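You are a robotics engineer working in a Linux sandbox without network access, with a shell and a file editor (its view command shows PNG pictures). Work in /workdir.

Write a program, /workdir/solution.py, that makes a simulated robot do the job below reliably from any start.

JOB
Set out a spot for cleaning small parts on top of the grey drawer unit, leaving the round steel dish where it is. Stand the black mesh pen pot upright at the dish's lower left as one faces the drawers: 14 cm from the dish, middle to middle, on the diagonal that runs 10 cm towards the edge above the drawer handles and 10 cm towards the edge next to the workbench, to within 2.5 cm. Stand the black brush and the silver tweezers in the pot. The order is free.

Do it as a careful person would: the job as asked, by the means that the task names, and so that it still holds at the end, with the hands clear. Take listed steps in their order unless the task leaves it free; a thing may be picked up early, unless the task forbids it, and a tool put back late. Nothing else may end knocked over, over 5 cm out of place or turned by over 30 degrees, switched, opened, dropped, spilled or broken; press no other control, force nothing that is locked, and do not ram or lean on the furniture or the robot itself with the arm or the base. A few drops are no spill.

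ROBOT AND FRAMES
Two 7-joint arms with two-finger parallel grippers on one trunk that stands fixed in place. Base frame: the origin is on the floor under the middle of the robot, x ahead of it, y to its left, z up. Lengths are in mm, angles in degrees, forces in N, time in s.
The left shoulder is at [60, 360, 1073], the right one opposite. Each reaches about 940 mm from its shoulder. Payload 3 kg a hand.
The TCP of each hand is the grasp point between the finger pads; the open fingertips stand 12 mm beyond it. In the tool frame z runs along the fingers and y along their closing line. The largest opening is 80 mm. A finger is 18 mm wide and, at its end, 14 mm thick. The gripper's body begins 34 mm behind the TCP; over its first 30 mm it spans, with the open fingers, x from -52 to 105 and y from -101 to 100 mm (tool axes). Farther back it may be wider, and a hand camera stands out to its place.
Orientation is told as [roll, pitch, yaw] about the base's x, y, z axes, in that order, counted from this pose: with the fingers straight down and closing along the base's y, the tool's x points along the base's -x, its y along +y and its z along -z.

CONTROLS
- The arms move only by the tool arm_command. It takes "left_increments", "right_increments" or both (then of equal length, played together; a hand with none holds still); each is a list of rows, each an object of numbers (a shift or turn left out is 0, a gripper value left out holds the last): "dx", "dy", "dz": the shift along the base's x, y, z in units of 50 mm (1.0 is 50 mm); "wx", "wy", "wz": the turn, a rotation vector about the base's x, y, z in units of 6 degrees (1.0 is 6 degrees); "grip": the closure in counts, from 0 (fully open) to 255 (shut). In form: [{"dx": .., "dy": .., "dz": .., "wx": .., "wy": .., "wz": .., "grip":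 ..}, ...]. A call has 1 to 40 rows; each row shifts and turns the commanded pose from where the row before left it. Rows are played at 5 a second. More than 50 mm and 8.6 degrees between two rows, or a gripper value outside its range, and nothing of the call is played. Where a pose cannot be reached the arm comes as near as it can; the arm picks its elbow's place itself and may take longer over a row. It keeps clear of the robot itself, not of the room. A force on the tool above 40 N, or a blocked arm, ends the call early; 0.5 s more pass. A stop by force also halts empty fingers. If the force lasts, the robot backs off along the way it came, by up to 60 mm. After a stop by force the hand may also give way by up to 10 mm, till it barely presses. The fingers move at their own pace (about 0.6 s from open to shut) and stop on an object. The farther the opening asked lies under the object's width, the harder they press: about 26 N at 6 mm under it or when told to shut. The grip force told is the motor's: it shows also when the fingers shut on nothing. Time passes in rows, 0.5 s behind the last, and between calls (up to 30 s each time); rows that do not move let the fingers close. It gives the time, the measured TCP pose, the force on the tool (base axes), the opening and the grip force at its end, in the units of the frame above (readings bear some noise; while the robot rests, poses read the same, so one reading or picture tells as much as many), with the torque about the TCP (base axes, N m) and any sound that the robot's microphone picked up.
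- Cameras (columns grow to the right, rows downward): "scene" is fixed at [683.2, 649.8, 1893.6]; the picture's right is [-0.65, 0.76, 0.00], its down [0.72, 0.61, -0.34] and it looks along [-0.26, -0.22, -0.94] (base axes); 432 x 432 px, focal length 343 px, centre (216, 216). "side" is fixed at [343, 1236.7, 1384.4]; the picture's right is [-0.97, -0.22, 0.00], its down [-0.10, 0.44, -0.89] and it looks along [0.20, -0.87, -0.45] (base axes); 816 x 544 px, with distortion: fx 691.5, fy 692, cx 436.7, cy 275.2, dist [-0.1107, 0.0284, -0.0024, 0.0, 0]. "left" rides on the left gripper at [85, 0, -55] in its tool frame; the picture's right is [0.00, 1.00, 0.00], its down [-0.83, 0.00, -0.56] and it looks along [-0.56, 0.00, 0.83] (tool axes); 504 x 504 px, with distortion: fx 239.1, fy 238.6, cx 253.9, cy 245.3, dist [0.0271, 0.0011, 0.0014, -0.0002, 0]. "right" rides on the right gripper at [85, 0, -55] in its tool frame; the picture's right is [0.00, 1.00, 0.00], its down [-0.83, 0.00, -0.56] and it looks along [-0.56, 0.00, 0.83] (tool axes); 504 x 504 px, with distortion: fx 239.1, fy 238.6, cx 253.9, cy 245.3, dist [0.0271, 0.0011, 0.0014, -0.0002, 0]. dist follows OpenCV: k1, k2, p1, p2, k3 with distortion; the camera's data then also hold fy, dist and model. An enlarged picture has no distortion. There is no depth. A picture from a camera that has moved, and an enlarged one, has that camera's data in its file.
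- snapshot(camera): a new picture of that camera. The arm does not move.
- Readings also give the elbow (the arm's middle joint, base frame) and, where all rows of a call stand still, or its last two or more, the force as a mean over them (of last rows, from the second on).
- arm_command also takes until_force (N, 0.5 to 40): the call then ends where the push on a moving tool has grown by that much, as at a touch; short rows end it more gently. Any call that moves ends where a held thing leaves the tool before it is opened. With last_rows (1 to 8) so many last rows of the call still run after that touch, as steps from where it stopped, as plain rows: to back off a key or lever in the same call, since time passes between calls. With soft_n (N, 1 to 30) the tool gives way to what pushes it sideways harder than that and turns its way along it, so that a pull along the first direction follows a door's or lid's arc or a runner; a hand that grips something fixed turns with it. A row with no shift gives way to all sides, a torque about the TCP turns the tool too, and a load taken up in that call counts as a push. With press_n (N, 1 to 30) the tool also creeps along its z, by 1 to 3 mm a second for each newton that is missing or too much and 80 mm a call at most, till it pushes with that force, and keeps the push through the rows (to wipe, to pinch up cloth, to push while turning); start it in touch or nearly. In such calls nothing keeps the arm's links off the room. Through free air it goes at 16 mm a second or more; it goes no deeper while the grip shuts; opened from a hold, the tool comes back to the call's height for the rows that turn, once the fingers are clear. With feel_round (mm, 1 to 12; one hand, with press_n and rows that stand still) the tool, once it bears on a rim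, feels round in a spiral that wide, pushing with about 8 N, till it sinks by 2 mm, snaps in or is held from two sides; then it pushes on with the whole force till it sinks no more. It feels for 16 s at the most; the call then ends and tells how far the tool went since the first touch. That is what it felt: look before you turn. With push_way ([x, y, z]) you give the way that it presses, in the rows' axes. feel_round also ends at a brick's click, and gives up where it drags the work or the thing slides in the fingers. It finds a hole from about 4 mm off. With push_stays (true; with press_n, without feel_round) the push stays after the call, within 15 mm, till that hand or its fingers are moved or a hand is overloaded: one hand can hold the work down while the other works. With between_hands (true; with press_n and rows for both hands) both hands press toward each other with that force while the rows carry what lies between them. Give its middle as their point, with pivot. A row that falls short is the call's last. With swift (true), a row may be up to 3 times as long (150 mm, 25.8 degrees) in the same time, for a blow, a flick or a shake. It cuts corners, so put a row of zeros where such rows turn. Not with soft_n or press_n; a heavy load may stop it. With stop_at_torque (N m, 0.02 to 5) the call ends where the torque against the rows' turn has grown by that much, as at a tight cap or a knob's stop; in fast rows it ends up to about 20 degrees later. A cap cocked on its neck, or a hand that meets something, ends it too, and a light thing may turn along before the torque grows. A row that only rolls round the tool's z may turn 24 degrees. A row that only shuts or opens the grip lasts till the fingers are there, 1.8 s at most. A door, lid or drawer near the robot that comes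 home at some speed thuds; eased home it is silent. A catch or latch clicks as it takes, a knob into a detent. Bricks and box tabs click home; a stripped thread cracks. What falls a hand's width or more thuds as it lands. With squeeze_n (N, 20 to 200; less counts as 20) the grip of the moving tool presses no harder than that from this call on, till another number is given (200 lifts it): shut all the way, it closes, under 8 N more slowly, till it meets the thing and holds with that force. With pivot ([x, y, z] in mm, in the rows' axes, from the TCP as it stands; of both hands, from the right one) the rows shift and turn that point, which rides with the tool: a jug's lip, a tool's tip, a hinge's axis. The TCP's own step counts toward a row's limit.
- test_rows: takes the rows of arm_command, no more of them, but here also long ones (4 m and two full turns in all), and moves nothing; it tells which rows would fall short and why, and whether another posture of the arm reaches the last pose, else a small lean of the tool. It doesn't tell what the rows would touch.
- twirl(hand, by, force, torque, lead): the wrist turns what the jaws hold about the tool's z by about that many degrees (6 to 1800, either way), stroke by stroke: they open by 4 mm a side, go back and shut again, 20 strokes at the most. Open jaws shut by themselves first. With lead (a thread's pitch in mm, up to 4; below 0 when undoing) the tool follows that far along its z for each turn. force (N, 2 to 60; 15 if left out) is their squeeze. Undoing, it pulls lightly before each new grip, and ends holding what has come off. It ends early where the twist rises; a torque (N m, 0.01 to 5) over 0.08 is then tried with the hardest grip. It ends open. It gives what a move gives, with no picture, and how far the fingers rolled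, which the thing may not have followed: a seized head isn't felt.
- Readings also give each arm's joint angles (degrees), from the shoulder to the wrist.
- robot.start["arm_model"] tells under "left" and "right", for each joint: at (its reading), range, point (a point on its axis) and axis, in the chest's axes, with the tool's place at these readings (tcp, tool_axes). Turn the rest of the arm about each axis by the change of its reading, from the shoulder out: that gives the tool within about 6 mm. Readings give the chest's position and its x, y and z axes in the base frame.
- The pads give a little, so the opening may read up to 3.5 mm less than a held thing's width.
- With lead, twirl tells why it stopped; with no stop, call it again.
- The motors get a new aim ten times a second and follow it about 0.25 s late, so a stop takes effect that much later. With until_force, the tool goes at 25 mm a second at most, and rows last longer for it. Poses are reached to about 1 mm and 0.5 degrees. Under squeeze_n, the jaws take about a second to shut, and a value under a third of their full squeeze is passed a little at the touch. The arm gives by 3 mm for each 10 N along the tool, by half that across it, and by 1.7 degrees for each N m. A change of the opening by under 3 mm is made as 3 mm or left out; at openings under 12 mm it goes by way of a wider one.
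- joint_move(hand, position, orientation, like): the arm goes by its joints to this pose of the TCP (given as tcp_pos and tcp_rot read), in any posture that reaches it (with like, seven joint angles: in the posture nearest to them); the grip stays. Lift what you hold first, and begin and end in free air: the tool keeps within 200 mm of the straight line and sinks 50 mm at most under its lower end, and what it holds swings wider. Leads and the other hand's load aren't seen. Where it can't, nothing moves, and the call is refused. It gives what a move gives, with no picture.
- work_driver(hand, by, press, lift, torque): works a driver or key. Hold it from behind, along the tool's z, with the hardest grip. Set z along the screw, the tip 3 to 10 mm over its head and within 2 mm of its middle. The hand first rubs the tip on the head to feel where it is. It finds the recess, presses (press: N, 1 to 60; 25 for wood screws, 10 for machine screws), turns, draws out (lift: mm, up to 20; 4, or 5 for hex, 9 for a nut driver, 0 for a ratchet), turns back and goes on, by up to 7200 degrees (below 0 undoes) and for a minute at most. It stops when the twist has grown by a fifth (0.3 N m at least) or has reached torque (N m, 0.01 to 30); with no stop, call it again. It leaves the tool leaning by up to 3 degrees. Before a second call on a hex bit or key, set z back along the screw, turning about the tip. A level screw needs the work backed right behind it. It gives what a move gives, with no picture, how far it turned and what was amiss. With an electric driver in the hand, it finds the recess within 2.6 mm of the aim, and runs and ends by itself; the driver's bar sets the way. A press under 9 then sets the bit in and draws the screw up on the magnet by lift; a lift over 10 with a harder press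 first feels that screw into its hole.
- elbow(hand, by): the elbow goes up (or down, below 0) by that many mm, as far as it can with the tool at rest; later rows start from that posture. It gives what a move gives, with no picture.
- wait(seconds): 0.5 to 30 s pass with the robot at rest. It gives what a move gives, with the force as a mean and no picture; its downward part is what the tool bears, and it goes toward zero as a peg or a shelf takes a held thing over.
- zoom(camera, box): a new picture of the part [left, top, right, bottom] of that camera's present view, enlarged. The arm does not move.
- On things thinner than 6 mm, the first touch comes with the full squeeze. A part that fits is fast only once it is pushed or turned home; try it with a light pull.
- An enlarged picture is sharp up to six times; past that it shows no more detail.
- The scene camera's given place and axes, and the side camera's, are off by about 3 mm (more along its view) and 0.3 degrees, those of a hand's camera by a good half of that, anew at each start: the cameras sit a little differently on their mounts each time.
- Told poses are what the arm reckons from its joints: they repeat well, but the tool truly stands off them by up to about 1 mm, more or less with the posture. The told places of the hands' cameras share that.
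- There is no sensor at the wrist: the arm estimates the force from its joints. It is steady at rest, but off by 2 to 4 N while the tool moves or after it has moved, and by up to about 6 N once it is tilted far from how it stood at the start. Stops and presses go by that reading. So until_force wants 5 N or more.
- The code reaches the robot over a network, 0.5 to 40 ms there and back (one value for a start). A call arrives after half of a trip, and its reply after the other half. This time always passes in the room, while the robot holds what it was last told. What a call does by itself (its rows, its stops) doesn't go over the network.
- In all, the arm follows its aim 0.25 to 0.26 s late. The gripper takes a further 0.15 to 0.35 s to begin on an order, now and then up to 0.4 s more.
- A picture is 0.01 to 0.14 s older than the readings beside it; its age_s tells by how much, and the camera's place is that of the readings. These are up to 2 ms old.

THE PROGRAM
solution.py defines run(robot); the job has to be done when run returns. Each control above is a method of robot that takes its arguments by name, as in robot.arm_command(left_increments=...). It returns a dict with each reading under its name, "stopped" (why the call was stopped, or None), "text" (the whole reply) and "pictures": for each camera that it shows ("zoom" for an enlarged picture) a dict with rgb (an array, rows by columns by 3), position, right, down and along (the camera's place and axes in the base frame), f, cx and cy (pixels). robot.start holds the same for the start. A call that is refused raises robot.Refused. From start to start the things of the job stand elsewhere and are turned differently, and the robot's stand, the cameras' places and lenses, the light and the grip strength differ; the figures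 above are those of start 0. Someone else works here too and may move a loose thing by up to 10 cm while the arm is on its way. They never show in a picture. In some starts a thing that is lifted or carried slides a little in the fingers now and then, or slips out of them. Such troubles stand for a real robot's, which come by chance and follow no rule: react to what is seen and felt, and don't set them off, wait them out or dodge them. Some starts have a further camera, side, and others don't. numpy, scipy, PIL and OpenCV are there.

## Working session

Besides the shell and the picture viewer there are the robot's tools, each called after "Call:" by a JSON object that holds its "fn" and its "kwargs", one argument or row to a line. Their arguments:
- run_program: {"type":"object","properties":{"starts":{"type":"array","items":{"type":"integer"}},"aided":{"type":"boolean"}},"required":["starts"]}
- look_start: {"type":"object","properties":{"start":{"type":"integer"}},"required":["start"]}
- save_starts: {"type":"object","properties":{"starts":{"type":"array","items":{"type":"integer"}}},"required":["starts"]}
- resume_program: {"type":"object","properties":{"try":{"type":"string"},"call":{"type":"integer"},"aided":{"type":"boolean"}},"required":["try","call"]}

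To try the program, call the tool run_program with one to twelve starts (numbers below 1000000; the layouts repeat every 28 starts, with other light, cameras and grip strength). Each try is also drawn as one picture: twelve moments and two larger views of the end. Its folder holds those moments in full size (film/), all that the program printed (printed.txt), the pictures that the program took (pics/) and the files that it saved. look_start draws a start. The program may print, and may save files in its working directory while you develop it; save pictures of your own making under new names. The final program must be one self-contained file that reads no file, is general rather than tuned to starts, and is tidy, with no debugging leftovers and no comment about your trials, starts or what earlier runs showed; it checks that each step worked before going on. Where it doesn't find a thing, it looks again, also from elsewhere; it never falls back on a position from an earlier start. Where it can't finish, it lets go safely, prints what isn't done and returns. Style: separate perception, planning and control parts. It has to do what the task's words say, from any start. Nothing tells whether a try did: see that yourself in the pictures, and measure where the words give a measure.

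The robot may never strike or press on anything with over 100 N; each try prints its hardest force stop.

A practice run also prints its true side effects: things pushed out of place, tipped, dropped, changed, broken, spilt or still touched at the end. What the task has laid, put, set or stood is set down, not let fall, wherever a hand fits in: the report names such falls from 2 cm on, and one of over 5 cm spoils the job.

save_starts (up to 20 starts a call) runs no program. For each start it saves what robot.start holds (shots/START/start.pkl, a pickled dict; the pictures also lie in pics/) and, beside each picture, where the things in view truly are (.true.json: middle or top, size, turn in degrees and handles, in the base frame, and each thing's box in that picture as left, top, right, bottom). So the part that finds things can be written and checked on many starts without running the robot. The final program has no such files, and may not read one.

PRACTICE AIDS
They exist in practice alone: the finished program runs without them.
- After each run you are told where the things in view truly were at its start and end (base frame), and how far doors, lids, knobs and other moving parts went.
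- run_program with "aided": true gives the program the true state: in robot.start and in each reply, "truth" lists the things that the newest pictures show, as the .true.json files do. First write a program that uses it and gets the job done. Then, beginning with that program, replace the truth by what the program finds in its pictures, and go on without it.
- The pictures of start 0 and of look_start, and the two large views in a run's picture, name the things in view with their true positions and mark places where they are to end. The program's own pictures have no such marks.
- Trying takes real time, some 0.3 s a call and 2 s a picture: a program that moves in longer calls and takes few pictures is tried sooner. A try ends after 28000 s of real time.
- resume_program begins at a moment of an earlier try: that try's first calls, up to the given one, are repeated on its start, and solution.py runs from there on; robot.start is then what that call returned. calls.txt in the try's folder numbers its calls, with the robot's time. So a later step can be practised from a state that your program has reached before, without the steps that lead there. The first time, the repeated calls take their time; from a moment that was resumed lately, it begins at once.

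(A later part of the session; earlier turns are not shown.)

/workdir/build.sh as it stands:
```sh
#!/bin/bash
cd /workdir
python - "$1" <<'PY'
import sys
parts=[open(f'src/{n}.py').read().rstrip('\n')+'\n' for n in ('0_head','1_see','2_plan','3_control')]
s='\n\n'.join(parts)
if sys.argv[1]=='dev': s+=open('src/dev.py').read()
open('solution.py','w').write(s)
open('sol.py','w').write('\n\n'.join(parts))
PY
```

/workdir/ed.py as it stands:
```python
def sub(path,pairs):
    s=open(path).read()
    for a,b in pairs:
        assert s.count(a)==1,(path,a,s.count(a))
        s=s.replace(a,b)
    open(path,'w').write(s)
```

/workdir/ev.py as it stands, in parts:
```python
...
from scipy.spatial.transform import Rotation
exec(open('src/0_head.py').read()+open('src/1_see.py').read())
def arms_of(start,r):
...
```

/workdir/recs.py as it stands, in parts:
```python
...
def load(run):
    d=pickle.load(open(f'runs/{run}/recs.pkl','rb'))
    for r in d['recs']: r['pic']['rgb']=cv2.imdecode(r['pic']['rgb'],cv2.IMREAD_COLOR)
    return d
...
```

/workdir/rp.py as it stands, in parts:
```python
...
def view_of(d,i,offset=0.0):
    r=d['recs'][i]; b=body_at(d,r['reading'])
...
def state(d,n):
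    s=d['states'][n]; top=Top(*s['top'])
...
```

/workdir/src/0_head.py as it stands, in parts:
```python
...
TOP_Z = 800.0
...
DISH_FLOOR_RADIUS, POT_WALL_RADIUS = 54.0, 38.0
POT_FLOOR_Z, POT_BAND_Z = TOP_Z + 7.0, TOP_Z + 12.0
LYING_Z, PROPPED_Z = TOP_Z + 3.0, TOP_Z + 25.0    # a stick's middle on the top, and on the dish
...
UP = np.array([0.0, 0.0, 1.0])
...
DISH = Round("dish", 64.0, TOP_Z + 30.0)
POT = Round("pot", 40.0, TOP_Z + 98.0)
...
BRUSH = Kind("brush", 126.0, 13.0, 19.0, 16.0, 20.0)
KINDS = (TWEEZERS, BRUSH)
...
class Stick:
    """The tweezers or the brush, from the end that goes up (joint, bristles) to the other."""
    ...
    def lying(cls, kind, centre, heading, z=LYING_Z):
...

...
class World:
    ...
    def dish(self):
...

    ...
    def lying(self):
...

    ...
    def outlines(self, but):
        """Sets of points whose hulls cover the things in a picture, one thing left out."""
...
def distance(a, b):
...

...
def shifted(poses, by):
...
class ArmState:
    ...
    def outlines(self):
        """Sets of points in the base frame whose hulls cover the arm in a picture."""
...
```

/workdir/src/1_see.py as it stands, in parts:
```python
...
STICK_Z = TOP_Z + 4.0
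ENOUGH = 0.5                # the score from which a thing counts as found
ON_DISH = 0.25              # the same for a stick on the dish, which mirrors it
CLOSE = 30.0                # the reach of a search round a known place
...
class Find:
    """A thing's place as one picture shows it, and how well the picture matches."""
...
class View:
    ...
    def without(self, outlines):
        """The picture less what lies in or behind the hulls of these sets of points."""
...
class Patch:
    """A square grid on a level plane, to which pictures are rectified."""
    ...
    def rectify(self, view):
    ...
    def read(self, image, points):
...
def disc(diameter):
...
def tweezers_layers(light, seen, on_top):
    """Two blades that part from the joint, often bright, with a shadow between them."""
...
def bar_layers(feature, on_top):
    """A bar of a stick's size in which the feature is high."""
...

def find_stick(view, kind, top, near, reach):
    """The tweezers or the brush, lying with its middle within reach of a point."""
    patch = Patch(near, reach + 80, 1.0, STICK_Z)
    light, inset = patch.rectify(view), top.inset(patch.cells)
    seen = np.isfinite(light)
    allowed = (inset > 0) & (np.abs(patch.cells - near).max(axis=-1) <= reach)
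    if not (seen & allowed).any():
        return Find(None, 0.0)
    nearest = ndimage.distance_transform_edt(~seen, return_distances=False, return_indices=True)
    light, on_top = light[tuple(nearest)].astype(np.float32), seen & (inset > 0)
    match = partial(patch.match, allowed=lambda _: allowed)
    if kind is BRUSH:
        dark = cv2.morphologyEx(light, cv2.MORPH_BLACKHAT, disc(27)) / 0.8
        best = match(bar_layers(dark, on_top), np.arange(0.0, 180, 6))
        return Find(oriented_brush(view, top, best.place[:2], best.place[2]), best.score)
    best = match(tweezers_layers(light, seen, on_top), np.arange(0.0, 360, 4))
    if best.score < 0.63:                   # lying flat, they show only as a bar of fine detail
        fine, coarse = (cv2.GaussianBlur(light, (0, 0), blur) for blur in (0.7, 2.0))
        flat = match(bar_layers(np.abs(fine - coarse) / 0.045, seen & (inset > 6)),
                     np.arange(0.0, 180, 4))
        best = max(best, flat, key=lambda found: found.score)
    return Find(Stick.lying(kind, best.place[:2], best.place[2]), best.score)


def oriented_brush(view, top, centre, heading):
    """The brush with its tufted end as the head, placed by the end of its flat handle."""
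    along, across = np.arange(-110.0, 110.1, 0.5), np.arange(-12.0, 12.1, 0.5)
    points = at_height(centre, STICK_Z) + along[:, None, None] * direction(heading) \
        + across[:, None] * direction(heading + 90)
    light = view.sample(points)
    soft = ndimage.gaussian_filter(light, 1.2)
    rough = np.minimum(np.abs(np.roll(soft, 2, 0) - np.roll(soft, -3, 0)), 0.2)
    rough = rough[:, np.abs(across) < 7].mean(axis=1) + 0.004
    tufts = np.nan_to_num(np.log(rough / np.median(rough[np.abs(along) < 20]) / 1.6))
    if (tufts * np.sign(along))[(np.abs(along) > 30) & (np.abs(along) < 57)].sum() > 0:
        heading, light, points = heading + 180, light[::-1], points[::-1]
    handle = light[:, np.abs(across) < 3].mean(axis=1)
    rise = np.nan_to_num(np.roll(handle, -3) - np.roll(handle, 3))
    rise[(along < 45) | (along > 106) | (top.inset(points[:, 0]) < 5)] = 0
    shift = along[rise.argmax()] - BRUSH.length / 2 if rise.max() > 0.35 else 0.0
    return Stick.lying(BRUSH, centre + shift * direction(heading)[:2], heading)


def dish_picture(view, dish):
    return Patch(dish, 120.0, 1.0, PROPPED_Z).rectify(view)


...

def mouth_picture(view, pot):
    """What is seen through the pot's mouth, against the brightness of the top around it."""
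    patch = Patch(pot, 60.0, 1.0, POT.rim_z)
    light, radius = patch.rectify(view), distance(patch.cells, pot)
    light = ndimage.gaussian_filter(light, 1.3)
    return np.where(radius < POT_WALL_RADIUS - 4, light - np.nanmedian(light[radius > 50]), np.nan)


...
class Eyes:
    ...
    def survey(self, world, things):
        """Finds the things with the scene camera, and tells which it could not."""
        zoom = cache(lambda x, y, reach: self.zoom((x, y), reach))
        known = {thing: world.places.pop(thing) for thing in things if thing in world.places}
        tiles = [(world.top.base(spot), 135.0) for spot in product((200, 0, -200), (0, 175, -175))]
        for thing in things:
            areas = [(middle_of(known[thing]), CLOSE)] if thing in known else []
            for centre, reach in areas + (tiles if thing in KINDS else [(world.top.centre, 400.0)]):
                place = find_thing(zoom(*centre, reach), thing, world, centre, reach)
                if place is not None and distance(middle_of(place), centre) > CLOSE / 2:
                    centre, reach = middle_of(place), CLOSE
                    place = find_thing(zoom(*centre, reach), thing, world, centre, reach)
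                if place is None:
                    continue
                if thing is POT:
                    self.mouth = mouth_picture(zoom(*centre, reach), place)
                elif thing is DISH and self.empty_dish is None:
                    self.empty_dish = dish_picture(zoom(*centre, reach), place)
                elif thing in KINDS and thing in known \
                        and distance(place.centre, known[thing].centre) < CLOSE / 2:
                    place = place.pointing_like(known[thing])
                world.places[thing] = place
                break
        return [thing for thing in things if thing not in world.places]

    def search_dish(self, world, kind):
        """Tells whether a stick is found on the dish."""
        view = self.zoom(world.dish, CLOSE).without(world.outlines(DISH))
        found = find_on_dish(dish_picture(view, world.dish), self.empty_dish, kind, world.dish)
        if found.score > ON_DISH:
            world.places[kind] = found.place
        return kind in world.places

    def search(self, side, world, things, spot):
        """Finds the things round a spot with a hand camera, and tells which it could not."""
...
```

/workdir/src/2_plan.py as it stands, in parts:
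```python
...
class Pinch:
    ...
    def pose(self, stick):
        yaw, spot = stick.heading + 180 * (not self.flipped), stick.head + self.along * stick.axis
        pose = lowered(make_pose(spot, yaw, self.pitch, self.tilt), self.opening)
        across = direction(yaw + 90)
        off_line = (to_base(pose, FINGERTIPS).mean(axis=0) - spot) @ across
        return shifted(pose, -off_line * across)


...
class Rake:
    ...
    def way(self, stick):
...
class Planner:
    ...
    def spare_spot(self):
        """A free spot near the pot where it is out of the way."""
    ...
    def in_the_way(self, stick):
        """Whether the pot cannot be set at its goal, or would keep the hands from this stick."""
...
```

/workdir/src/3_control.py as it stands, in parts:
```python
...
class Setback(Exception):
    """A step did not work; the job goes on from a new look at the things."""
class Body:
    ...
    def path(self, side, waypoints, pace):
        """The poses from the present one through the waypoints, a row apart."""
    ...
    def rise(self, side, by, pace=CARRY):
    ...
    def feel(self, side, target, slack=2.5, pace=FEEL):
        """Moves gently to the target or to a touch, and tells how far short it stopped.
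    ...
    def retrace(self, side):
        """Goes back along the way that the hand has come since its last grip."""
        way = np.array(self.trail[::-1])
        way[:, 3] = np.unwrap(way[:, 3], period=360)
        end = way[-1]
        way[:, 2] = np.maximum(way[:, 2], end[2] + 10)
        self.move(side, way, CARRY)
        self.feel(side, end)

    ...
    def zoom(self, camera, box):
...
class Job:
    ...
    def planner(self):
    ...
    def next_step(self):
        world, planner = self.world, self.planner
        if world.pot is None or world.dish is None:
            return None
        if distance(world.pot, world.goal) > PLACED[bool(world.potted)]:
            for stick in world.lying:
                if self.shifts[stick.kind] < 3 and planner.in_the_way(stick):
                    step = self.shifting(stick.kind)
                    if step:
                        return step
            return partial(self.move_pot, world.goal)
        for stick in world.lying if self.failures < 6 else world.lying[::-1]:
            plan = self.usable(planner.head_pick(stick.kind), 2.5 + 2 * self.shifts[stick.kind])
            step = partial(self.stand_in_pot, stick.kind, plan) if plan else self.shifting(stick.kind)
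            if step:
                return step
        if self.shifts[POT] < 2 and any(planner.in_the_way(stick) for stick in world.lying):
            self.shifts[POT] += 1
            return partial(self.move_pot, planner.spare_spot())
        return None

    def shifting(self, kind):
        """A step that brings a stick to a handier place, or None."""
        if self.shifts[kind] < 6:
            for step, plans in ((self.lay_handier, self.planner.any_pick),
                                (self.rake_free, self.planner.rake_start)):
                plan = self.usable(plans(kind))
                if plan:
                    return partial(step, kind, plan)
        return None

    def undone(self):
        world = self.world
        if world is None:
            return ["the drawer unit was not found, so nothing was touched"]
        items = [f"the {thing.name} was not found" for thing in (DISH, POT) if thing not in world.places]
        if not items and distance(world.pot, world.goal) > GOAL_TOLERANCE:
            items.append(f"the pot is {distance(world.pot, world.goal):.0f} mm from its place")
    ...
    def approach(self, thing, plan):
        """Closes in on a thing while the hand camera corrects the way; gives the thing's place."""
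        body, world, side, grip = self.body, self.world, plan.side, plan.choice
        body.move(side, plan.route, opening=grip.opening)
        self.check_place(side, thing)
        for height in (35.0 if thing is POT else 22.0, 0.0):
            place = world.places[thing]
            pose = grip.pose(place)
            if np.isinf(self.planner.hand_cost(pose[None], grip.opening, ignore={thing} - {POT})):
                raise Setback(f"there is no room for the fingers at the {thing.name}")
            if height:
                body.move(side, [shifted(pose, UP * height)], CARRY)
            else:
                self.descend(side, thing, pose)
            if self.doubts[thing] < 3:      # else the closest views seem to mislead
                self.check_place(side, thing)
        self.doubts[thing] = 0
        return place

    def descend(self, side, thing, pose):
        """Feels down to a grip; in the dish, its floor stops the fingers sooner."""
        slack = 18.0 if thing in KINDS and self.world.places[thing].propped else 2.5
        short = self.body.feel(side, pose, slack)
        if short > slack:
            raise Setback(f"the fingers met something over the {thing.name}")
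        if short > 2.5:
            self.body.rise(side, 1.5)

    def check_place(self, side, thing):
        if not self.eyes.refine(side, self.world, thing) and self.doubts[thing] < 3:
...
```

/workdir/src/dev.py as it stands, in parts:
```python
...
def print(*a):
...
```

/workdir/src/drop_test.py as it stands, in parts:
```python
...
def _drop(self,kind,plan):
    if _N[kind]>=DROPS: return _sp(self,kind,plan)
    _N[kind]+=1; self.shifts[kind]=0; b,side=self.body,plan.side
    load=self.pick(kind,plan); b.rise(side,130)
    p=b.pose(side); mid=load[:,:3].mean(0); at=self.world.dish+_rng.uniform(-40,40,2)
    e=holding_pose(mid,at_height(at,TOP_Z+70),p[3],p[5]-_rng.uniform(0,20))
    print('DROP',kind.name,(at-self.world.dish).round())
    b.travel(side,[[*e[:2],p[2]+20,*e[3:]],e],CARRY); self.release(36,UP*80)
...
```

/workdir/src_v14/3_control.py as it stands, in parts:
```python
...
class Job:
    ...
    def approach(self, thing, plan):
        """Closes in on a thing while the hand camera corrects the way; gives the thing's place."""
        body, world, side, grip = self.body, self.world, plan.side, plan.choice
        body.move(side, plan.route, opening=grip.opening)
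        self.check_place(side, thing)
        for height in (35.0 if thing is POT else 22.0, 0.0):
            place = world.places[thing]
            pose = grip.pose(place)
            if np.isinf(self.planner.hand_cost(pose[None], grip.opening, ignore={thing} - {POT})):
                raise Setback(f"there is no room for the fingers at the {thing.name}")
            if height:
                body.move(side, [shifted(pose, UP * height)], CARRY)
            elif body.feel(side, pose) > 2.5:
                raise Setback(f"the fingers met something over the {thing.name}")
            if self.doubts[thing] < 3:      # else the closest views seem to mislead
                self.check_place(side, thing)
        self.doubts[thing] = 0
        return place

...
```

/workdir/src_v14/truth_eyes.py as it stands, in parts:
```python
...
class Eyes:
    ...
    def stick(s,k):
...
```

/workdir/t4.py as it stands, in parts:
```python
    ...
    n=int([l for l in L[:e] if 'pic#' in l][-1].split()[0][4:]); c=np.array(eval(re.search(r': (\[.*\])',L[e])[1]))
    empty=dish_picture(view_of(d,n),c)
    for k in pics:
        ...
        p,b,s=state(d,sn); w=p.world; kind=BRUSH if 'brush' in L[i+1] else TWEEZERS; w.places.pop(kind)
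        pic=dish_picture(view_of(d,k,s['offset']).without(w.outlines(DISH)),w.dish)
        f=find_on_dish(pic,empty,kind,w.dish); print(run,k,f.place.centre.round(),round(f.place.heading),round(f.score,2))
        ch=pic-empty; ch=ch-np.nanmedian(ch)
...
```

View /workdir/view/a.png

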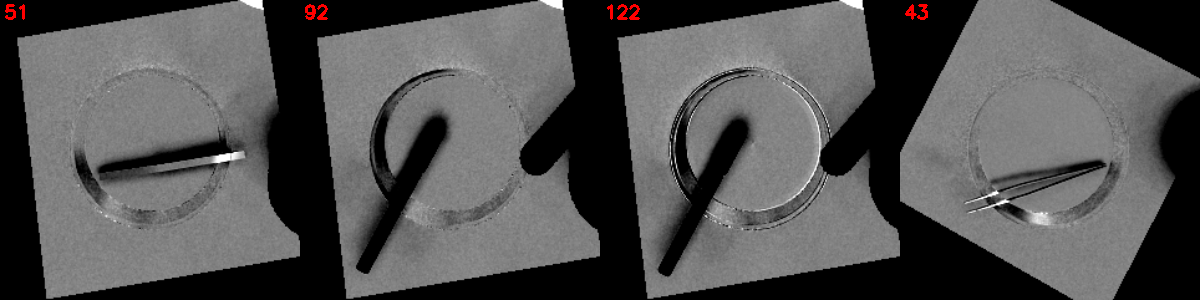

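```bash
cd /workdir && python - <<'E'
from ed import sub
s=open('src/1_see.py').read()
a=s.index('def find_stick('); b=s.index('def oriented_brush(')
s=s[:a]+'''def match_stick(patch, light, kind, inset, allowed):
    """The place [x, y, heading] of a stick's shape in a rectified picture."""
    seen = np.isfinite(light)
    if not (seen & allowed).any():
        return Find(np.zeros(3), 0.0)
    nearest = ndimage.distance_transform_edt(~seen, return_distances=False, return_indices=True)
    light, on_top = light[tuple(nearest)].astype(np.float32), seen & (inset > 0)
    match = partial(patch.match, allowed=lambda _: allowed)
    if kind is BRUSH:
        dark = cv2.morphologyEx(light, cv2.MORPH_BLACKHAT, disc(27)) / 0.8
        return match(bar_layers(dark, on_top), np.arange(0.0, 180, 6))
    best = match(tweezers_layers(light, seen, on_top), np.arange(0.0, 360, 4))
    if best.score < 0.63:                   # lying flat, they show only as a bar of fine detail
        fine, coarse = (cv2.GaussianBlur(light, (0, 0), blur) for blur in (0.7, 2.0))
        flat = match(bar_layers(np.abs(fine - coarse) / 0.045, seen & (inset > 6)),
                     np.arange(0.0, 180, 4))
        best = max(best, flat, key=lambda found: found.score)
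    return best


def find_stick(view, kind, top, near, reach):
    """The tweezers or the brush, lying with its middle within reach of a point."""
    patch = Patch(near, reach + 80, 1.0, STICK_Z)
    inset = top.inset(patch.cells)
    allowed = (inset > 0) & (np.abs(patch.cells - near).max(axis=-1) <= reach)
    best = match_stick(patch, patch.rectify(view), kind, inset, allowed)
    centre, heading = best.place[:2], best.place[2]
    if kind is BRUSH and best.score > 0:
        return Find(oriented_brush(view, top, centre, heading), best.score)
    return Find(Stick.lying(kind, centre, heading), best.score)


'''+s[b:]
a=s.index('def dish_picture('); b=s.index('def mouth_picture(')
s=s[:a]+'''def dish_patch(dish):
    return Patch(dish, 140.0, 1.0, PROPPED_Z)


def find_on_dish(view, empty, kind, world):
    """A stick in or across the dish, in what differs from a picture of the empty dish."""
    patch = dish_patch(world.dish)
    best = match_stick(patch, patch.rectify(view) - empty, kind, world.top.inset(patch.cells),
                       distance(patch.cells, world.dish) < DISH.radius + 20)
    return Find(Stick.lying(kind, best.place[:2], best.place[2], PROPPED_Z), best.score)


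'''+s[b:]
open('src/1_see.py','w').write(s)
sub('src/1_see.py',[
('dish_picture(zoom(*centre, reach), place)','dish_patch(place).rectify(zoom(*centre, reach))'),
('find_on_dish(dish_picture(view, world.dish), self.empty_dish, kind, world.dish)','find_on_dish(view, self.empty_dish, kind, world)'),
])
sub('src/2_plan.py',[
('''        return shifted(pose, -off_line * across)
''','''        return shifted(pose, stick.propped * (DISH_FLOOR_Z - TOP_Z) * UP - off_line * across)
''')])
sub('src/0_head.py',[
('POT_FLOOR_Z, POT_BAND_Z = TOP_Z + 7.0, TOP_Z + 12.0','DISH_FLOOR_Z, POT_FLOOR_Z, POT_BAND_Z = TOP_Z + 15.0, TOP_Z + 7.0, TOP_Z + 12.0')])
sub('src/3_control.py',[
('''            else:
                self.descend(side, thing, pose)
''','''            elif body.feel(side, pose) > 2.5:
                raise Setback(f"the fingers met something over the {thing.name}")
'''),
('''    def descend(self, side, thing, pose):
        """Feels down to a grip; in the dish, its floor stops the fingers sooner."""
        slack = 18.0 if thing in KINDS and self.world.places[thing].propped else 2.5
        short = self.body.feel(side, pose, slack)
        if short > slack:
            raise Setback(f"the fingers met something over the {thing.name}")
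        if short > 2.5:
            self.body.rise(side, 1.5)

''',''),
('for height in (35.0 if thing is POT else 22.0, 0.0):','for height in (35.0 if thing is POT or world.places[thing].propped else 22.0, 0.0):'),
('end = way[-1]\n','end = way[-1].copy()\n'),
('''            step = partial(self.stand_in_pot, stick.kind, plan) if plan else self.shifting(stick.kind)
            if step:
                return step
        if self.shifts[POT] < 2 and any(planner.in_the_way(stick) for stick in world.lying):
            self.shifts[POT] += 1
            return partial(self.move_pot, planner.spare_spot())
        return None
''','''            if plan:
                return partial(self.stand_in_pot, stick.kind, plan)
            step = self.shifting(stick.kind)
            if step:
                return step
            if self.shifts[POT] < 2 and planner.in_the_way(stick):
                self.shifts[POT] += 1
                return partial(self.move_pot, planner.spare_spot())
        return None
'''),
])
sub('t4.py',[('dish_picture(view_of(d,n),c)','dish_patch(c).rectify(view_of(d,n))'),
("pic=dish_picture(view_of(d,k,s['offset']).without(w.outlines(DISH)),w.dish)","v=view_of(d,k,s['offset']).without(w.outlines(DISH)); pic=dish_patch(w.dish).rectify(v)"),
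("find_on_dish(pic,empty,kind,w.dish)","find_on_dish(v,empty,kind,w)")])
E
./build.sh dev; python t4.py; cat > t5.py <<'E'
from rp import *
import re,glob,os
for run in sorted(os.path.basename(r) for r in glob.glob('runs/014_*')+glob.glob('runs/012_*')):
    d=recs.load(run); L=open(f'runs/{run}/log.txt').read().split('\n')
    E=[i for i,l in enumerate(L) if 'dish near' in l and 'r30' in l]
    f=lambda e:(int([l for l in L[:e] if 'pic#' in l][-1].split()[0][4:]),np.array(eval(re.search(r': (\[.*\])',L[e])[1])))
    n,c=f(E[0]); k,c2=f(E[-1]); empty=dish_patch(c).rectify(view_of(d,n))
    p,b,s=state(d,len(d['states'])-1); w=p.world; w.places={DISH:c2,POT:w.pot}
    v=view_of(d,k,s['offset']).without(w.outlines(DISH))
    print([round(float(find_on_dish(v,empty,kind,w).score),2) for kind in KINDS],end=' ')
E
python t5.py
```

```text
016_start66 51 [ 613. -172.] 95 0.51
016_start66 92 [ 643. -229.] 152 0.78
016_start66 122 [ 646. -229.] 152 0.77
015_start58 43 [ 674. -144.] 107 0.46
[0.34, 0.26] [0.08, 0.1] [0.34, 0.23] [0.09, 0.09] [0.09, 0.03] [0.34, 0.21] [0.28, 0.13] [0.13, 0.04] [0.21, 0.12] [0.11, 0.08] [0.13, 0.04] [0.33, 0.3] [0.1, 0.08] [0.34, 0.18] [0.22, 0.08] [0.23, 0.08] [0.34, 0.23] [0.34, 0.25] [0.26, 0.1] [0.09, 0.09] [0.24, 0.08] [0.28, 0.1] [0.24, 0.11] [0.12, 0.05] 
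```

```bash
cd /workdir && python - <<'E'
from ed import sub
sub('src/1_see.py',[('ON_DISH = 0.25 ','ON_DISH = 0.4  ')])
sub('src/drop_test.py',[('TOP_Z+70','TOP_Z+55'),('uniform(-40,40,2)','uniform(-25,25,2)')])
E
./build.sh dev; (echo "SEED=3; DROPS=2"; cat src/drop_test.py) >> solution.py
```

```text
(no output)
```

Call:
{"fn": "resume_program", "kwargs": {
  "try": "014_start66",
  "call": 1
}}

```text
start 66: the program ran to its end; ended at 422 s after 385 calls; force stops 0; side effects: none; picture: runs/017_start66/film.png
truly, at the start (base frame, mm): pen pot middle [436.0, -88.0, 849.0], turned 78.0 degrees; top of the drawer unit top [658.0, -106.0, 800.0], turned 135.0 degrees; antistatic brush middle [724.0, 75.0, 809.0], turned -175.0 degrees; tweezers middle [439.0, 47.0, 803.0], turned 121.0 degrees; extractor fan middle [759.0, 372.0, 896.0], turned to -0.0 degrees (shut 0.0, open 360.0); fume extractor middle [757.0, 375.0, 890.0], turned -135.0 degrees; extractor key middle [693.0, 356.0, 828.0], slid to -0.0 (shut 0.0, open 2.0); steel parts dish middle [601.0, -187.0, 815.0], turned 135.0 degrees; alcohol pad tin middle [576.0, 506.0, 809.0], turned -135.0 degrees
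truly, at the end (base frame, mm): pen pot middle [602.0, -48.0, 849.0], turned 75.0 degrees; top of the drawer unit top [658.0, -106.0, 800.0], turned 135.0 degrees; antistatic brush middle [575.0, -190.0, 829.0], turned 51.0 degrees; tweezers middle [605.0, -48.0, 855.0], turned -174.0 degrees
truly, parts that move: extractor fan turns from 0 (shut) to 360 (open) degrees: -0 at the start, -0 to -0 on the way, -0 at the end; extractor key slides from 0 (shut) to 2 (open) mm: -0 at the start, -0 to -0 on the way, -0 at the end; top drawer slides from 0 (shut) to 475 (open) mm: 0 at the start, 0 to 0 on the way, 0 at the end; second drawer slides from 0 (shut) to 475 (open) mm: 0 at the start, 0 to 0 on the way, 0 at the end; third drawer slides from 0 (shut) to 475 (open) mm: 0 at the start, 0 to 0 on the way, 0 at the end; temperature dial turns from 0 (shut) to 250 (open) degrees: 0 at the start, 0 to 0 on the way, 0 at the end
DROP tweezers [-21. -13.]
DROP tweezers [  4. -20.]
DROP brush [ -1. -17.]
DROP brush [-19.  -5.]
Not done: the brush could not be stood in the pot
```

Call:
{"fn": "resume_program", "kwargs": {
  "try": "014_start71",
  "call": 1
}}

```text
start 71: the program ran to its end; ended at 451 s after 352 calls; force stops 0; side effects: none; picture: runs/018_start71/film.png
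truly, at the start (base frame, mm): pen pot middle [477.0, -156.0, 849.0], turned 117.0 degrees; top of the drawer unit top [658.0, -106.0, 800.0], turned 135.0 degrees; antistatic brush middle [771.0, 92.0, 809.0], turned 115.0 degrees; tweezers middle [435.0, 63.0, 803.0], turned -4.0 degrees; extractor fan middle [759.0, 372.0, 896.0], turned to -0.0 degrees (shut 0.0, open 360.0); fume extractor middle [757.0, 375.0, 890.0], turned -135.0 degrees; extractor key middle [693.0, 356.0, 828.0], slid to -0.0 (shut 0.0, open 2.0); steel parts dish middle [677.0, -94.0, 815.0], turned 135.0 degrees; alcohol pad tin middle [576.0, 506.0, 809.0], turned -135.0 degrees
truly, at the end (base frame, mm): pen pot middle [681.0, 45.0, 849.0], turned 120.0 degrees; top of the drawer unit top [658.0, -106.0, 800.0], turned 135.0 degrees; antistatic brush middle [683.0, 69.0, 862.0], turned -157.0 degrees; tweezers middle [684.0, 45.0, 855.0], turned -137.0 degrees; sponge middle [495.0, 566.0, 816.0]
truly, parts that move: extractor fan turns from 0 (shut) to 360 (open) degrees: -0 at the start, -0 to -0 on the way, -0 at the end; extractor key slides from 0 (shut) to 2 (open) mm: -0 at the start, -0 to -0 on the way, -0 at the end; top drawer slides from 0 (shut) to 475 (open) mm: 0 at the start, 0 to 0 on the way, 0 at the end; second drawer slides from 0 (shut) to 475 (open) mm: 0 at the start, 0 to 0 on the way, 0 at the end; temperature dial turns from 0 (shut) to 250 (open) degrees: 0 at the start, 0 to 0 on the way, 0 at the end; third drawer slides from 0 (shut) to 475 (open) mm: 0 at the start, 0 to 0 on the way, 0 at the end
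DROP tweezers [-21. -13.]
DROP tweezers [  4. -20.]
DROP brush [ -1. -17.]
DROP brush [-19.  -5.]
Setback: the brush met something in the pot
```

```bash
cd /workdir && for r in 017_start66 018_start71; do grep "DROP\|on dish\|STEP [lrsm][aot]\|Setb" runs/$r/log.txt | grep -v "STEP survey" | cut -c1-60 | tr '\n' '|' | sed "s/STEP //g; s/, ''//g; s/  */ /g"; echo; done; tail -12 runs/017_start66/log.txt | grep -v pic# | cut -c1-140; grep -B9 -A7 "Setback" runs/018_start71/log.txt | grep -v pic# | sed 's/q=\[[^]]*\]//' | cut -c1-150
```

```text
 move_pot [[605.0, -45.0]]|DROP tweezers [-21. -13.]| lay_handier ['tweezers']|DROP tweezers [ 4. -20.]| tweezers on dish: c=[603.1, -216.8] h=52.0 s=0.59| lay_handier ['tweezers']| stand_in_pot ['tweezers']| lay_handier ['brush']|DROP brush [ -1. -17.]| brush on dish: c=[618.1, -194.0] h=131.5 s=0.66| lay_handier ['brush']|DROP brush [-19. -5.]| brush on dish: c=[569.8, -187.4] h=53.7 s=0.71| move_pot [[602.0, 64.0]]| brush on dish: c=[569.8, -187.5] h=53.6 s=0.71| move_pot [[602.0, -46.0]]| brush on dish: c=[569.8, -187.5] h=53.7 s=0.71| move_pot [[602.0, 64.0]]| brush on dish: c=[569.8, -187.5] h=53.6 s=0.71| move_pot [[602.0, -46.0]]| brush on dish: c=[569.8, -187.5] h=53.6 s=0.71|
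 lay_handier ['brush']| move_pot [[679.0, 46.0]]|DROP tweezers [-21. -13.]| tweezers on dish: c=[652.2, -104.4] h=175.6 s=0.41| lay_handier ['tweezers']|DROP tweezers [ 4. -20.]| tweezers on dish: c=[686.9, -120.0] h=-59.7 s=0.64| lay_handier ['tweezers']| stand_in_pot ['tweezers']|DROP brush [ -1. -17.]| brush on dish: c=[677.6, -117.2] h=131.0 s=0.71| lay_handier ['brush']|DROP brush [-19. -5.]| brush on dish: c=[653.9, -109.7] h=83.7 s=0.69| lay_handier ['brush']| stand_in_pot ['brush']|Setback: the brush met something in the pot| stand_in_pot ['brush']| move_pot [[679.0, 45.0]]|
   brush near [800.0, -247.0] r135: c=[676.3, -199.2] h=102.4 s=0.11
   brush near [924.0, -123.0] r135: c=[911.7, 11.7] h=-44.7 s=0.19
   brush near [677.0, -371.0] r135: c=[568.0, -243.7] h=162.6 s=0.19
   brush on dish: c=[569.8, -187.5] h=53.6 s=0.71
 plans S56 0 [] -> None cpu 103.9
 plans S57 0 [] -> None cpu 103.9
 plans S58 0 [] -> None cpu 103.9
Not done: the brush could not be stood in the pot
 plans S36 54 [('r', 2.93), ('r', 3.03), ('r', 3.08), ('r', 3.09)] -> ([0], None) cpu 101.3
 t=366.1 r n=3  pose=[544.9, -187.1, 841.6, -98.6, 0.1, 35.0]  F=[-0.4, -1.8, 0.1] open=6.3  
 t=372.0 r n=27  pose=[665.0, 55.0, 1021.4, 15.1, 0.1, -45.0]  F=[-1.0, -0.4, -0.5] open=6.3  
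   pot near [680.0, 42.0] r10: [679.0, 46.6] s=0.80
 t=372.7 r n=1  pose=[665.7, 58.9, 1021.8, 15.0, 0.1, -45.0]  F=[-0.3, -1.6, -1.8] open=6.3  
 t=374.4 r n=20 UF pose=[665.2, 59.8, 1005.7, 14.9, 0.1, -45.0]  F=[-0.7, 0.0, -0.3] open=6.3 STOP stopped in row 6 (right hand): TOUCH 
 t=375.5 r n=17 UF pose=[665.1, 59.7, 1005.0, 15.0, 0.1, -44.9]  F=[0.5, -0.7, -0.8] open=6.3 STOP stopped in row 3 (right hand): TOUCH 
 t=376.9 r n=17 UF pose=[664.7, 60.3, 1002.8, 15.0, 0.3, -45.2]  F=[-0.4, -0.7, -1.7] open=6.3 STOP stopped in row 4 (right hand): TOUCH 
Setback: the brush met something in the pot
 t=384.4 r n=35  pose=[546.5, -188.2, 828.1, -98.0, 0.0, 35.2]  F=[-0.5, -1.3, 0.9] open=6.3  
 t=386.1 r n=6 UF pose=[545.4, -187.4, 820.1, -98.5, 0.0, 35.2]  F=[0.0, -1.5, 1.6] open=6.3 STOP stopped in row 6 (right hand): TOUCH 
 t=387.1 r n=2 UF pose=[545.5, -187.1, 819.8, -98.5, 0.3, 34.6]  F=[-1.3, -1.7, 9.9] open=6.3  
 t=388.6 r n=1  pose=[545.3, -187.3, 819.8, -98.6, 0.2, 34.7]  F=[0.4, -0.7, 2.6] open=24.1  
 t=389.5 r n=2  pose=[545.5, -187.1, 866.2, -98.5, 0.2, 34.6]  F=[-0.2, -0.9, -0.4] open=24.1  
 STEP survey []
 plans S37 8 [('r', 0.3), ('r', 0.41), ('r', 0.79), ('r', 0.89)] -> ([0], None) cpu 101.4
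```

```bash
cd /workdir && ./build.sh dev && wc -l src/*.py solution.py && cat build.sh && cat src/0_head.py
```

```text
   339 src/0_head.py
   433 src/1_see.py
   491 src/2_plan.py
   395 src/3_control.py
   246 src/3_control_dbg.py
    68 src/dev.py
    17 src/drop_test.py
    42 src/truth_eyes.py
  1728 solution.py
  3759 total
#!/bin/bash
cd /workdir
python - "$1" <<'PY'
import sys
parts=[open(f'src/{n}.py').read().rstrip('\n')+'\n' for n in ('0_head','1_see','2_plan','3_control')]
s='\n\n'.join(parts)
if sys.argv[1]=='dev': s+=open('src/dev.py').read()
open('solution.py','w').write(s)
open('sol.py','w').write('\n\n'.join(parts))
PY
"""Stand the pen pot beside the steel dish, then stand the tweezers and the brush in it.

Perception finds the unit's top and the things on it by matching their shapes in pictures.
Planning rates whole hand paths for reach and clearance. Control plays the chosen paths,
checks each step and repeats what did not work. Lengths are in mm, angles in degrees.
"""
from collections import Counter
from copy import copy
from dataclasses import dataclass, field, replace
from functools import cache, partial
from itertools import product

import cv2
import numpy as np
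from scipy import ndimage, optimize
from scipy.spatial.transform import Rotation

# ------------------------------------------------------------------------------------------
# The things and the job
# ------------------------------------------------------------------------------------------

TOP_Z = 800.0
TOP_HALF = np.array([300.0, 260.0])         # half depth and half width of the unit's top
WALL_GAP = 15.0                             # at least this much lies between the top and the wall
BENCH_GEAR_Z = TOP_Z + 200.0                # equipment on the workbench reaches this high
DISH_FLOOR_RADIUS, POT_WALL_RADIUS = 54.0, 38.0
DISH_FLOOR_Z, POT_FLOOR_Z, POT_BAND_Z = TOP_Z + 15.0, TOP_Z + 7.0, TOP_Z + 12.0
LYING_Z, PROPPED_Z = TOP_Z + 3.0, TOP_Z + 25.0    # a stick's middle on the top, and on the dish
GOAL_OFFSET = np.array([100.0, 100.0])      # from the dish: towards the handles, towards the bench
GOAL_TOLERANCE = 25.0
UP = np.array([0.0, 0.0, 1.0])


@dataclass(frozen=True)
class Round:
    """A round thing that stands on the top."""
    name: str
    radius: float
    rim_z: float


@dataclass(frozen=True)
class Kind:
    """A long thin thing that is to stand in the pot."""
    name: str
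    length: float
    width: float
    height: float
    grip_at: float                          # from the end that goes up
    release: float                          # the opening that lets go of that end


DISH = Round("dish", 64.0, TOP_Z + 30.0)
POT = Round("pot", 40.0, TOP_Z + 98.0)
TWEEZERS = Kind("tweezers", 120.0, 10.0, 6.0, 16.0, 14.0)
BRUSH = Kind("brush", 126.0, 13.0, 19.0, 16.0, 20.0)
KINDS = (TWEEZERS, BRUSH)


@dataclass
class Stick:
    """The tweezers or the brush, from the end that goes up (joint, bristles) to the other."""
    kind: Kind
    head: np.ndarray
    foot: np.ndarray

    @classmethod
    def lying(cls, kind, centre, heading, z=LYING_Z):
        middle, half = at_height(centre, z), direction(heading) * kind.length / 2
        return cls(kind, middle - half, middle + half)

    @property
    def centre(self):
        return (self.head + self.foot)[:2] / 2

    @property
    def axis(self):
        return (self.foot - self.head) / np.linalg.norm(self.foot - self.head)

    @property
    def heading(self):
        return bearing(self.axis)

    @property
    def propped(self):
        """Whether it lies in or across the dish, at a slant that is not known."""
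        return self.head[2] > (LYING_Z + PROPPED_Z) / 2

    def points(self, count=9, beyond=0.0):
        return np.linspace(self.head - beyond * self.axis, self.foot + beyond * self.axis, count)

    def pointing_like(self, other):
        return self if self.axis @ other.axis >= 0 else Stick(self.kind, self.foot, self.head)

    def __add__(self, shift):
        return Stick(self.kind, self.head + at_height(shift, 0), self.foot + at_height(shift, 0))


@dataclass
class Top:
    """The unit's top. Its own coordinates run towards the handles and towards the bench."""
    centre: np.ndarray
    heading: float

    @property
    def axes(self):
        return direction(np.array([self.heading, self.heading - 90]))[:, :2]

    def local(self, points):
        return (np.asarray(points)[..., :2] - self.centre) @ self.axes.T

    def base(self, local):
        return self.centre + np.asarray(local) @ self.axes

    def inset(self, points):
        """How far the points lie inside the top's edge."""
        return (TOP_HALF - np.abs(self.local(points))).min(axis=-1)


@dataclass
class World:
    """What is known of the things at present."""
    top: Top
    gear: object                                # distance from the equipment on the bench
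    places: dict = field(default_factory=dict)  # Round -> its middle, Kind -> Stick on the top
    potted: dict = field(default_factory=dict)  # Kind -> Stick, relative to the pot's axis

    @property
    def dish(self):
        return self.places.get(DISH)

    @property
    def pot(self):
        return self.places.get(POT)

    @property
    def goal(self):
        return self.dish + GOAL_OFFSET @ self.top.axes

    @property
    def lying(self):
        return [self.places[kind] for kind in KINDS if kind in self.places]

    @property
    def standing(self):
        return [stick + self.pot for stick in self.potted.values()]

    def outlines(self, but):
        """Sets of points whose hulls cover the things in a picture, one thing left out."""
        parts = []
        for thing, place in self.places.items():
            if thing is but:
                continue
            if thing in KINDS:
                ends = product((place.head, place.foot), (TOP_Z, TOP_Z + thing.height))
                parts.append(np.vstack([ring(end, 12.0, z) for end, z in ends]))
            else:
                heights = (TOP_Z, thing.rim_z)
                parts.append(np.vstack([ring(place, thing.radius + 3, z) for z in heights]))
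        return parts


def middle_of(place):
    return place.centre if isinstance(place, Stick) else place


def direction(heading):
    angle = np.radians(heading)
    return np.stack([np.cos(angle), np.sin(angle), np.zeros_like(angle)], axis=-1)


def bearing(vector):
    return float(np.degrees(np.arctan2(vector[1], vector[0])))


def wrap(angle):
    return (angle + 180.0) % 360.0 - 180.0


def at_height(points, z):
    flat = np.asarray(points, float)[..., :2]
    return np.concatenate([flat, np.full(flat.shape[:-1] + (1,), float(z))], axis=-1)


def ring(centre, radius, z, count=36):
    return at_height(centre, z) + radius * direction(np.arange(count) * 360 / count)


def distance(a, b):
    return np.linalg.norm(np.asarray(a)[..., :2] - np.asarray(b)[..., :2], axis=-1)


def segment_distance(points, start, end):
    span = end - start
    share = np.clip((points - start) @ span / max(span @ span, 1e-9), 0, 1)
    return np.linalg.norm(points - start - share[..., None] * span, axis=-1)


# ------------------------------------------------------------------------------------------
# The robot's geometry. A pose is [x, y, z, yaw, tilt, pitch]: pitch is about the closing
# line (above 0 lifts the hand camera), tilt is about the level line across it.
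# ------------------------------------------------------------------------------------------

SIDES = ("left", "right")
FINGERS_DOWN = np.diag([-1.0, 1.0, -1.0])
FULL_OPENING = 80.0
FINGERTIPS = np.array([[-9.0, 0.0, 12.0], [9.0, 0.0, 12.0]])      # the corners of their ends
HAND_CAMERA = np.array([85.0, 0.0, -55.0])

# Balls [x, y, z, radius] in the tool frame that cover the hand, its camera and the wrist.
HAND_BALLS = np.array(
    [[x, y, -40, 6] for x in (-15, 15) for y in np.linspace(-95, 95, 9)]
    + [[0, y, -72, 30] for y in (-72, -36, 0, 36, 72)]
    + [[-47, y, z, 5] for y in (-11, 11) for z in (-48, -74)]
    + [[55, 0, -80, 9], [94, 0, -62, 22], [0, -72, -115, 32], [0, 72, -120, 36]]
    + [[0, 0, z, 52] for z in (-140, -200, -260)], float)


def finger_balls(opening):
    return np.array([[x, side * (opening / 2 + out), z, 4]
                     for side in (-1, 1) for x in (-5, 5)
                     for out, z in ((4, 8), (10, 8), (10, -8), (22, -28))], float)


def tool_axes(poses):
    poses = np.asarray(poses, float)
    turn = Rotation.from_euler("ZXY", poses[..., 3:].reshape(-1, 3), degrees=True)
    return (turn.as_matrix() @ FINGERS_DOWN).reshape(poses.shape[:-1] + (3, 3))


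def to_base(poses, points):
    """Points that ride with the tool, in the base frame, for each of the poses."""
    poses = np.asarray(poses, float)
    return poses[..., None, :3] + points @ np.swapaxes(tool_axes(poses), -1, -2)


def to_tool(pose, points):
    return (points - pose[:3]) @ tool_axes(pose)


def make_pose(position, yaw, pitch=0.0, tilt=0.0):
    return np.array([*position, yaw, tilt, pitch], float)


def shifted(poses, by):
    moved = np.array(poses, float)
    moved[..., :3] += by
    return moved


class Chain:
    """Kinematics of one arm, for many postures at once."""

    def __init__(self, model, chest, chest_axes):
        axes = np.array(chest_axes, float)
        self.rest = np.array(model["at"], float)
        self.limits = np.array(model["range"], float)
        self.points = np.array(model["point"]) @ axes + chest
        self.axes = np.array(model["axis"]) @ axes
        self.axes /= np.linalg.norm(self.axes, axis=1, keepdims=True)
        self.tcp = np.array(model["tcp"]) @ axes + chest
        self.tool = (np.array(model["tool_axes"]) @ axes).T
        self.skews = np.array([np.cross(np.eye(3), axis) for axis in self.axes])
        self.shoulder = self.points[0]
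        self.mirror = np.sign(self.axes[0, 2])      # the arms are mirror images of each other

    def forward(self, joints):
        """The TCP, the tool's axes, and each joint's point and axis."""
        angles = np.radians(joints - self.rest)[..., None, None]
        turns = np.eye(3) + np.sin(angles) * self.skews \
            + (1 - np.cos(angles)) * (self.skews @ self.skews)
        links = np.diff(np.vstack([self.points, self.tcp]), axis=0)
        frame, point = np.eye(3), np.tile(self.shoulder, (len(joints), 1))
        points, axes = [], []
        for i in range(7):
            frame = frame @ turns[:, i]
            points.append(point)
            axes.append(frame @ self.axes[i])
            point = point + frame @ links[i]
        return point, frame @ self.tool, np.stack(points, 1), np.stack(axes, 1)

    def follow(self, joints, position, axes, rounds=3):
        """The least change of the joints that gives these tool poses, and what is missed."""
        lever = 200.0
        for _ in range(rounds):
            tcp, tool, points, spin = self.forward(joints)
            twist = np.cross(tool, axes, axis=1).sum(axis=2) / 2
            error = np.hstack([position - tcp, lever * twist])
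            jacobian = np.concatenate([np.cross(spin, tcp[:, None] - points), lever * spin], 2)
            normal = np.swapaxes(jacobian, 1, 2) @ jacobian + 25.0 * np.eye(6)
            step = jacobian @ np.linalg.solve(normal, error[..., None])
            joints = joints + np.clip(np.degrees(step[..., 0]), -20, 20)
        return joints, np.linalg.norm(error, axis=1), self.link_centres(points, spin)

    def link_centres(self, points, axes):
        """Centres of the balls (LINK_RADII) that cover the arm from the wrist to the shoulder."""
        shoulder, elbow, wrist = points[:, 0], points[:, 3], points[:, 4]
        back = axes[:, 4] * np.sign(((elbow - wrist) * axes[:, 4]).sum(axis=1, keepdims=True))
        forearm = [wrist + along * back + self.mirror * aside * axes[:, 5] for along, aside in
                   ((0, 0), (0, 84), (70, 86), (140, 72), (210, 35), (290, 0), (370, 0))]
        upper = [elbow + 55 * axes[:, 3], elbow - 55 * axes[:, 3], (2 * elbow + shoulder) / 3,
                 (elbow + 2 * shoulder) / 3, shoulder, shoulder - 150 * UP, shoulder - 280 * UP]
        return np.stack(forearm + upper, axis=1)


LINK_RADII = np.array([58, 55, 48, 48, 58, 62, 65, 68, 68, 80, 80, 110, 80, 100], float)
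MOVING_LINKS = 9            # the balls of the forearm and the elbow come first


@dataclass
class ArmState:
    chain: Chain
    pose: np.ndarray
    joints: np.ndarray
    opening: float

    def balls(self):
        """Balls [x, y, z, radius] in the base frame that cover the whole arm."""
        links = self.chain.link_centres(*self.chain.forward(self.joints[None])[2:])[0]
        hand = np.vstack([HAND_BALLS, finger_balls(self.opening)])
        return np.vstack([np.column_stack([links, LINK_RADII]),
                          np.column_stack([to_base(self.pose, hand[:, :3]), hand[:, 3]])])

    def outlines(self):
        """Sets of points in the base frame whose hulls cover the arm in a picture."""
        links = self.chain.link_centres(*self.chain.forward(self.joints[None])[2:])[0]
        spokes = np.array([p for p in product((-1, 0, 1), repeat=3) if any(p)], float)
        spokes /= np.linalg.norm(spokes, axis=1, keepdims=True)
        balls = links[:, None] + (LINK_RADII + 8)[:, None, None] * spokes
        half = self.opening / 2
        boxes = [((-32, 32), (-105, 105), (-130, -36)), ((-58, 58), (-58, 58), (-270, -100))]
        for side in (-1, 1):
            boxes += [((-10, 10), (side * half, side * (half + 15)), (-12, 13)),
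                      ((-11, 11), (side * (half + 6), side * (half + 34)), (-40, -10))]
        parts = [to_base(self.pose, np.array(list(product(*(np.linspace(*span, 5) for span in box)))))
                 for box in boxes]
        return parts + [np.vstack(pair) for pair in zip(balls, balls[1:])]
```

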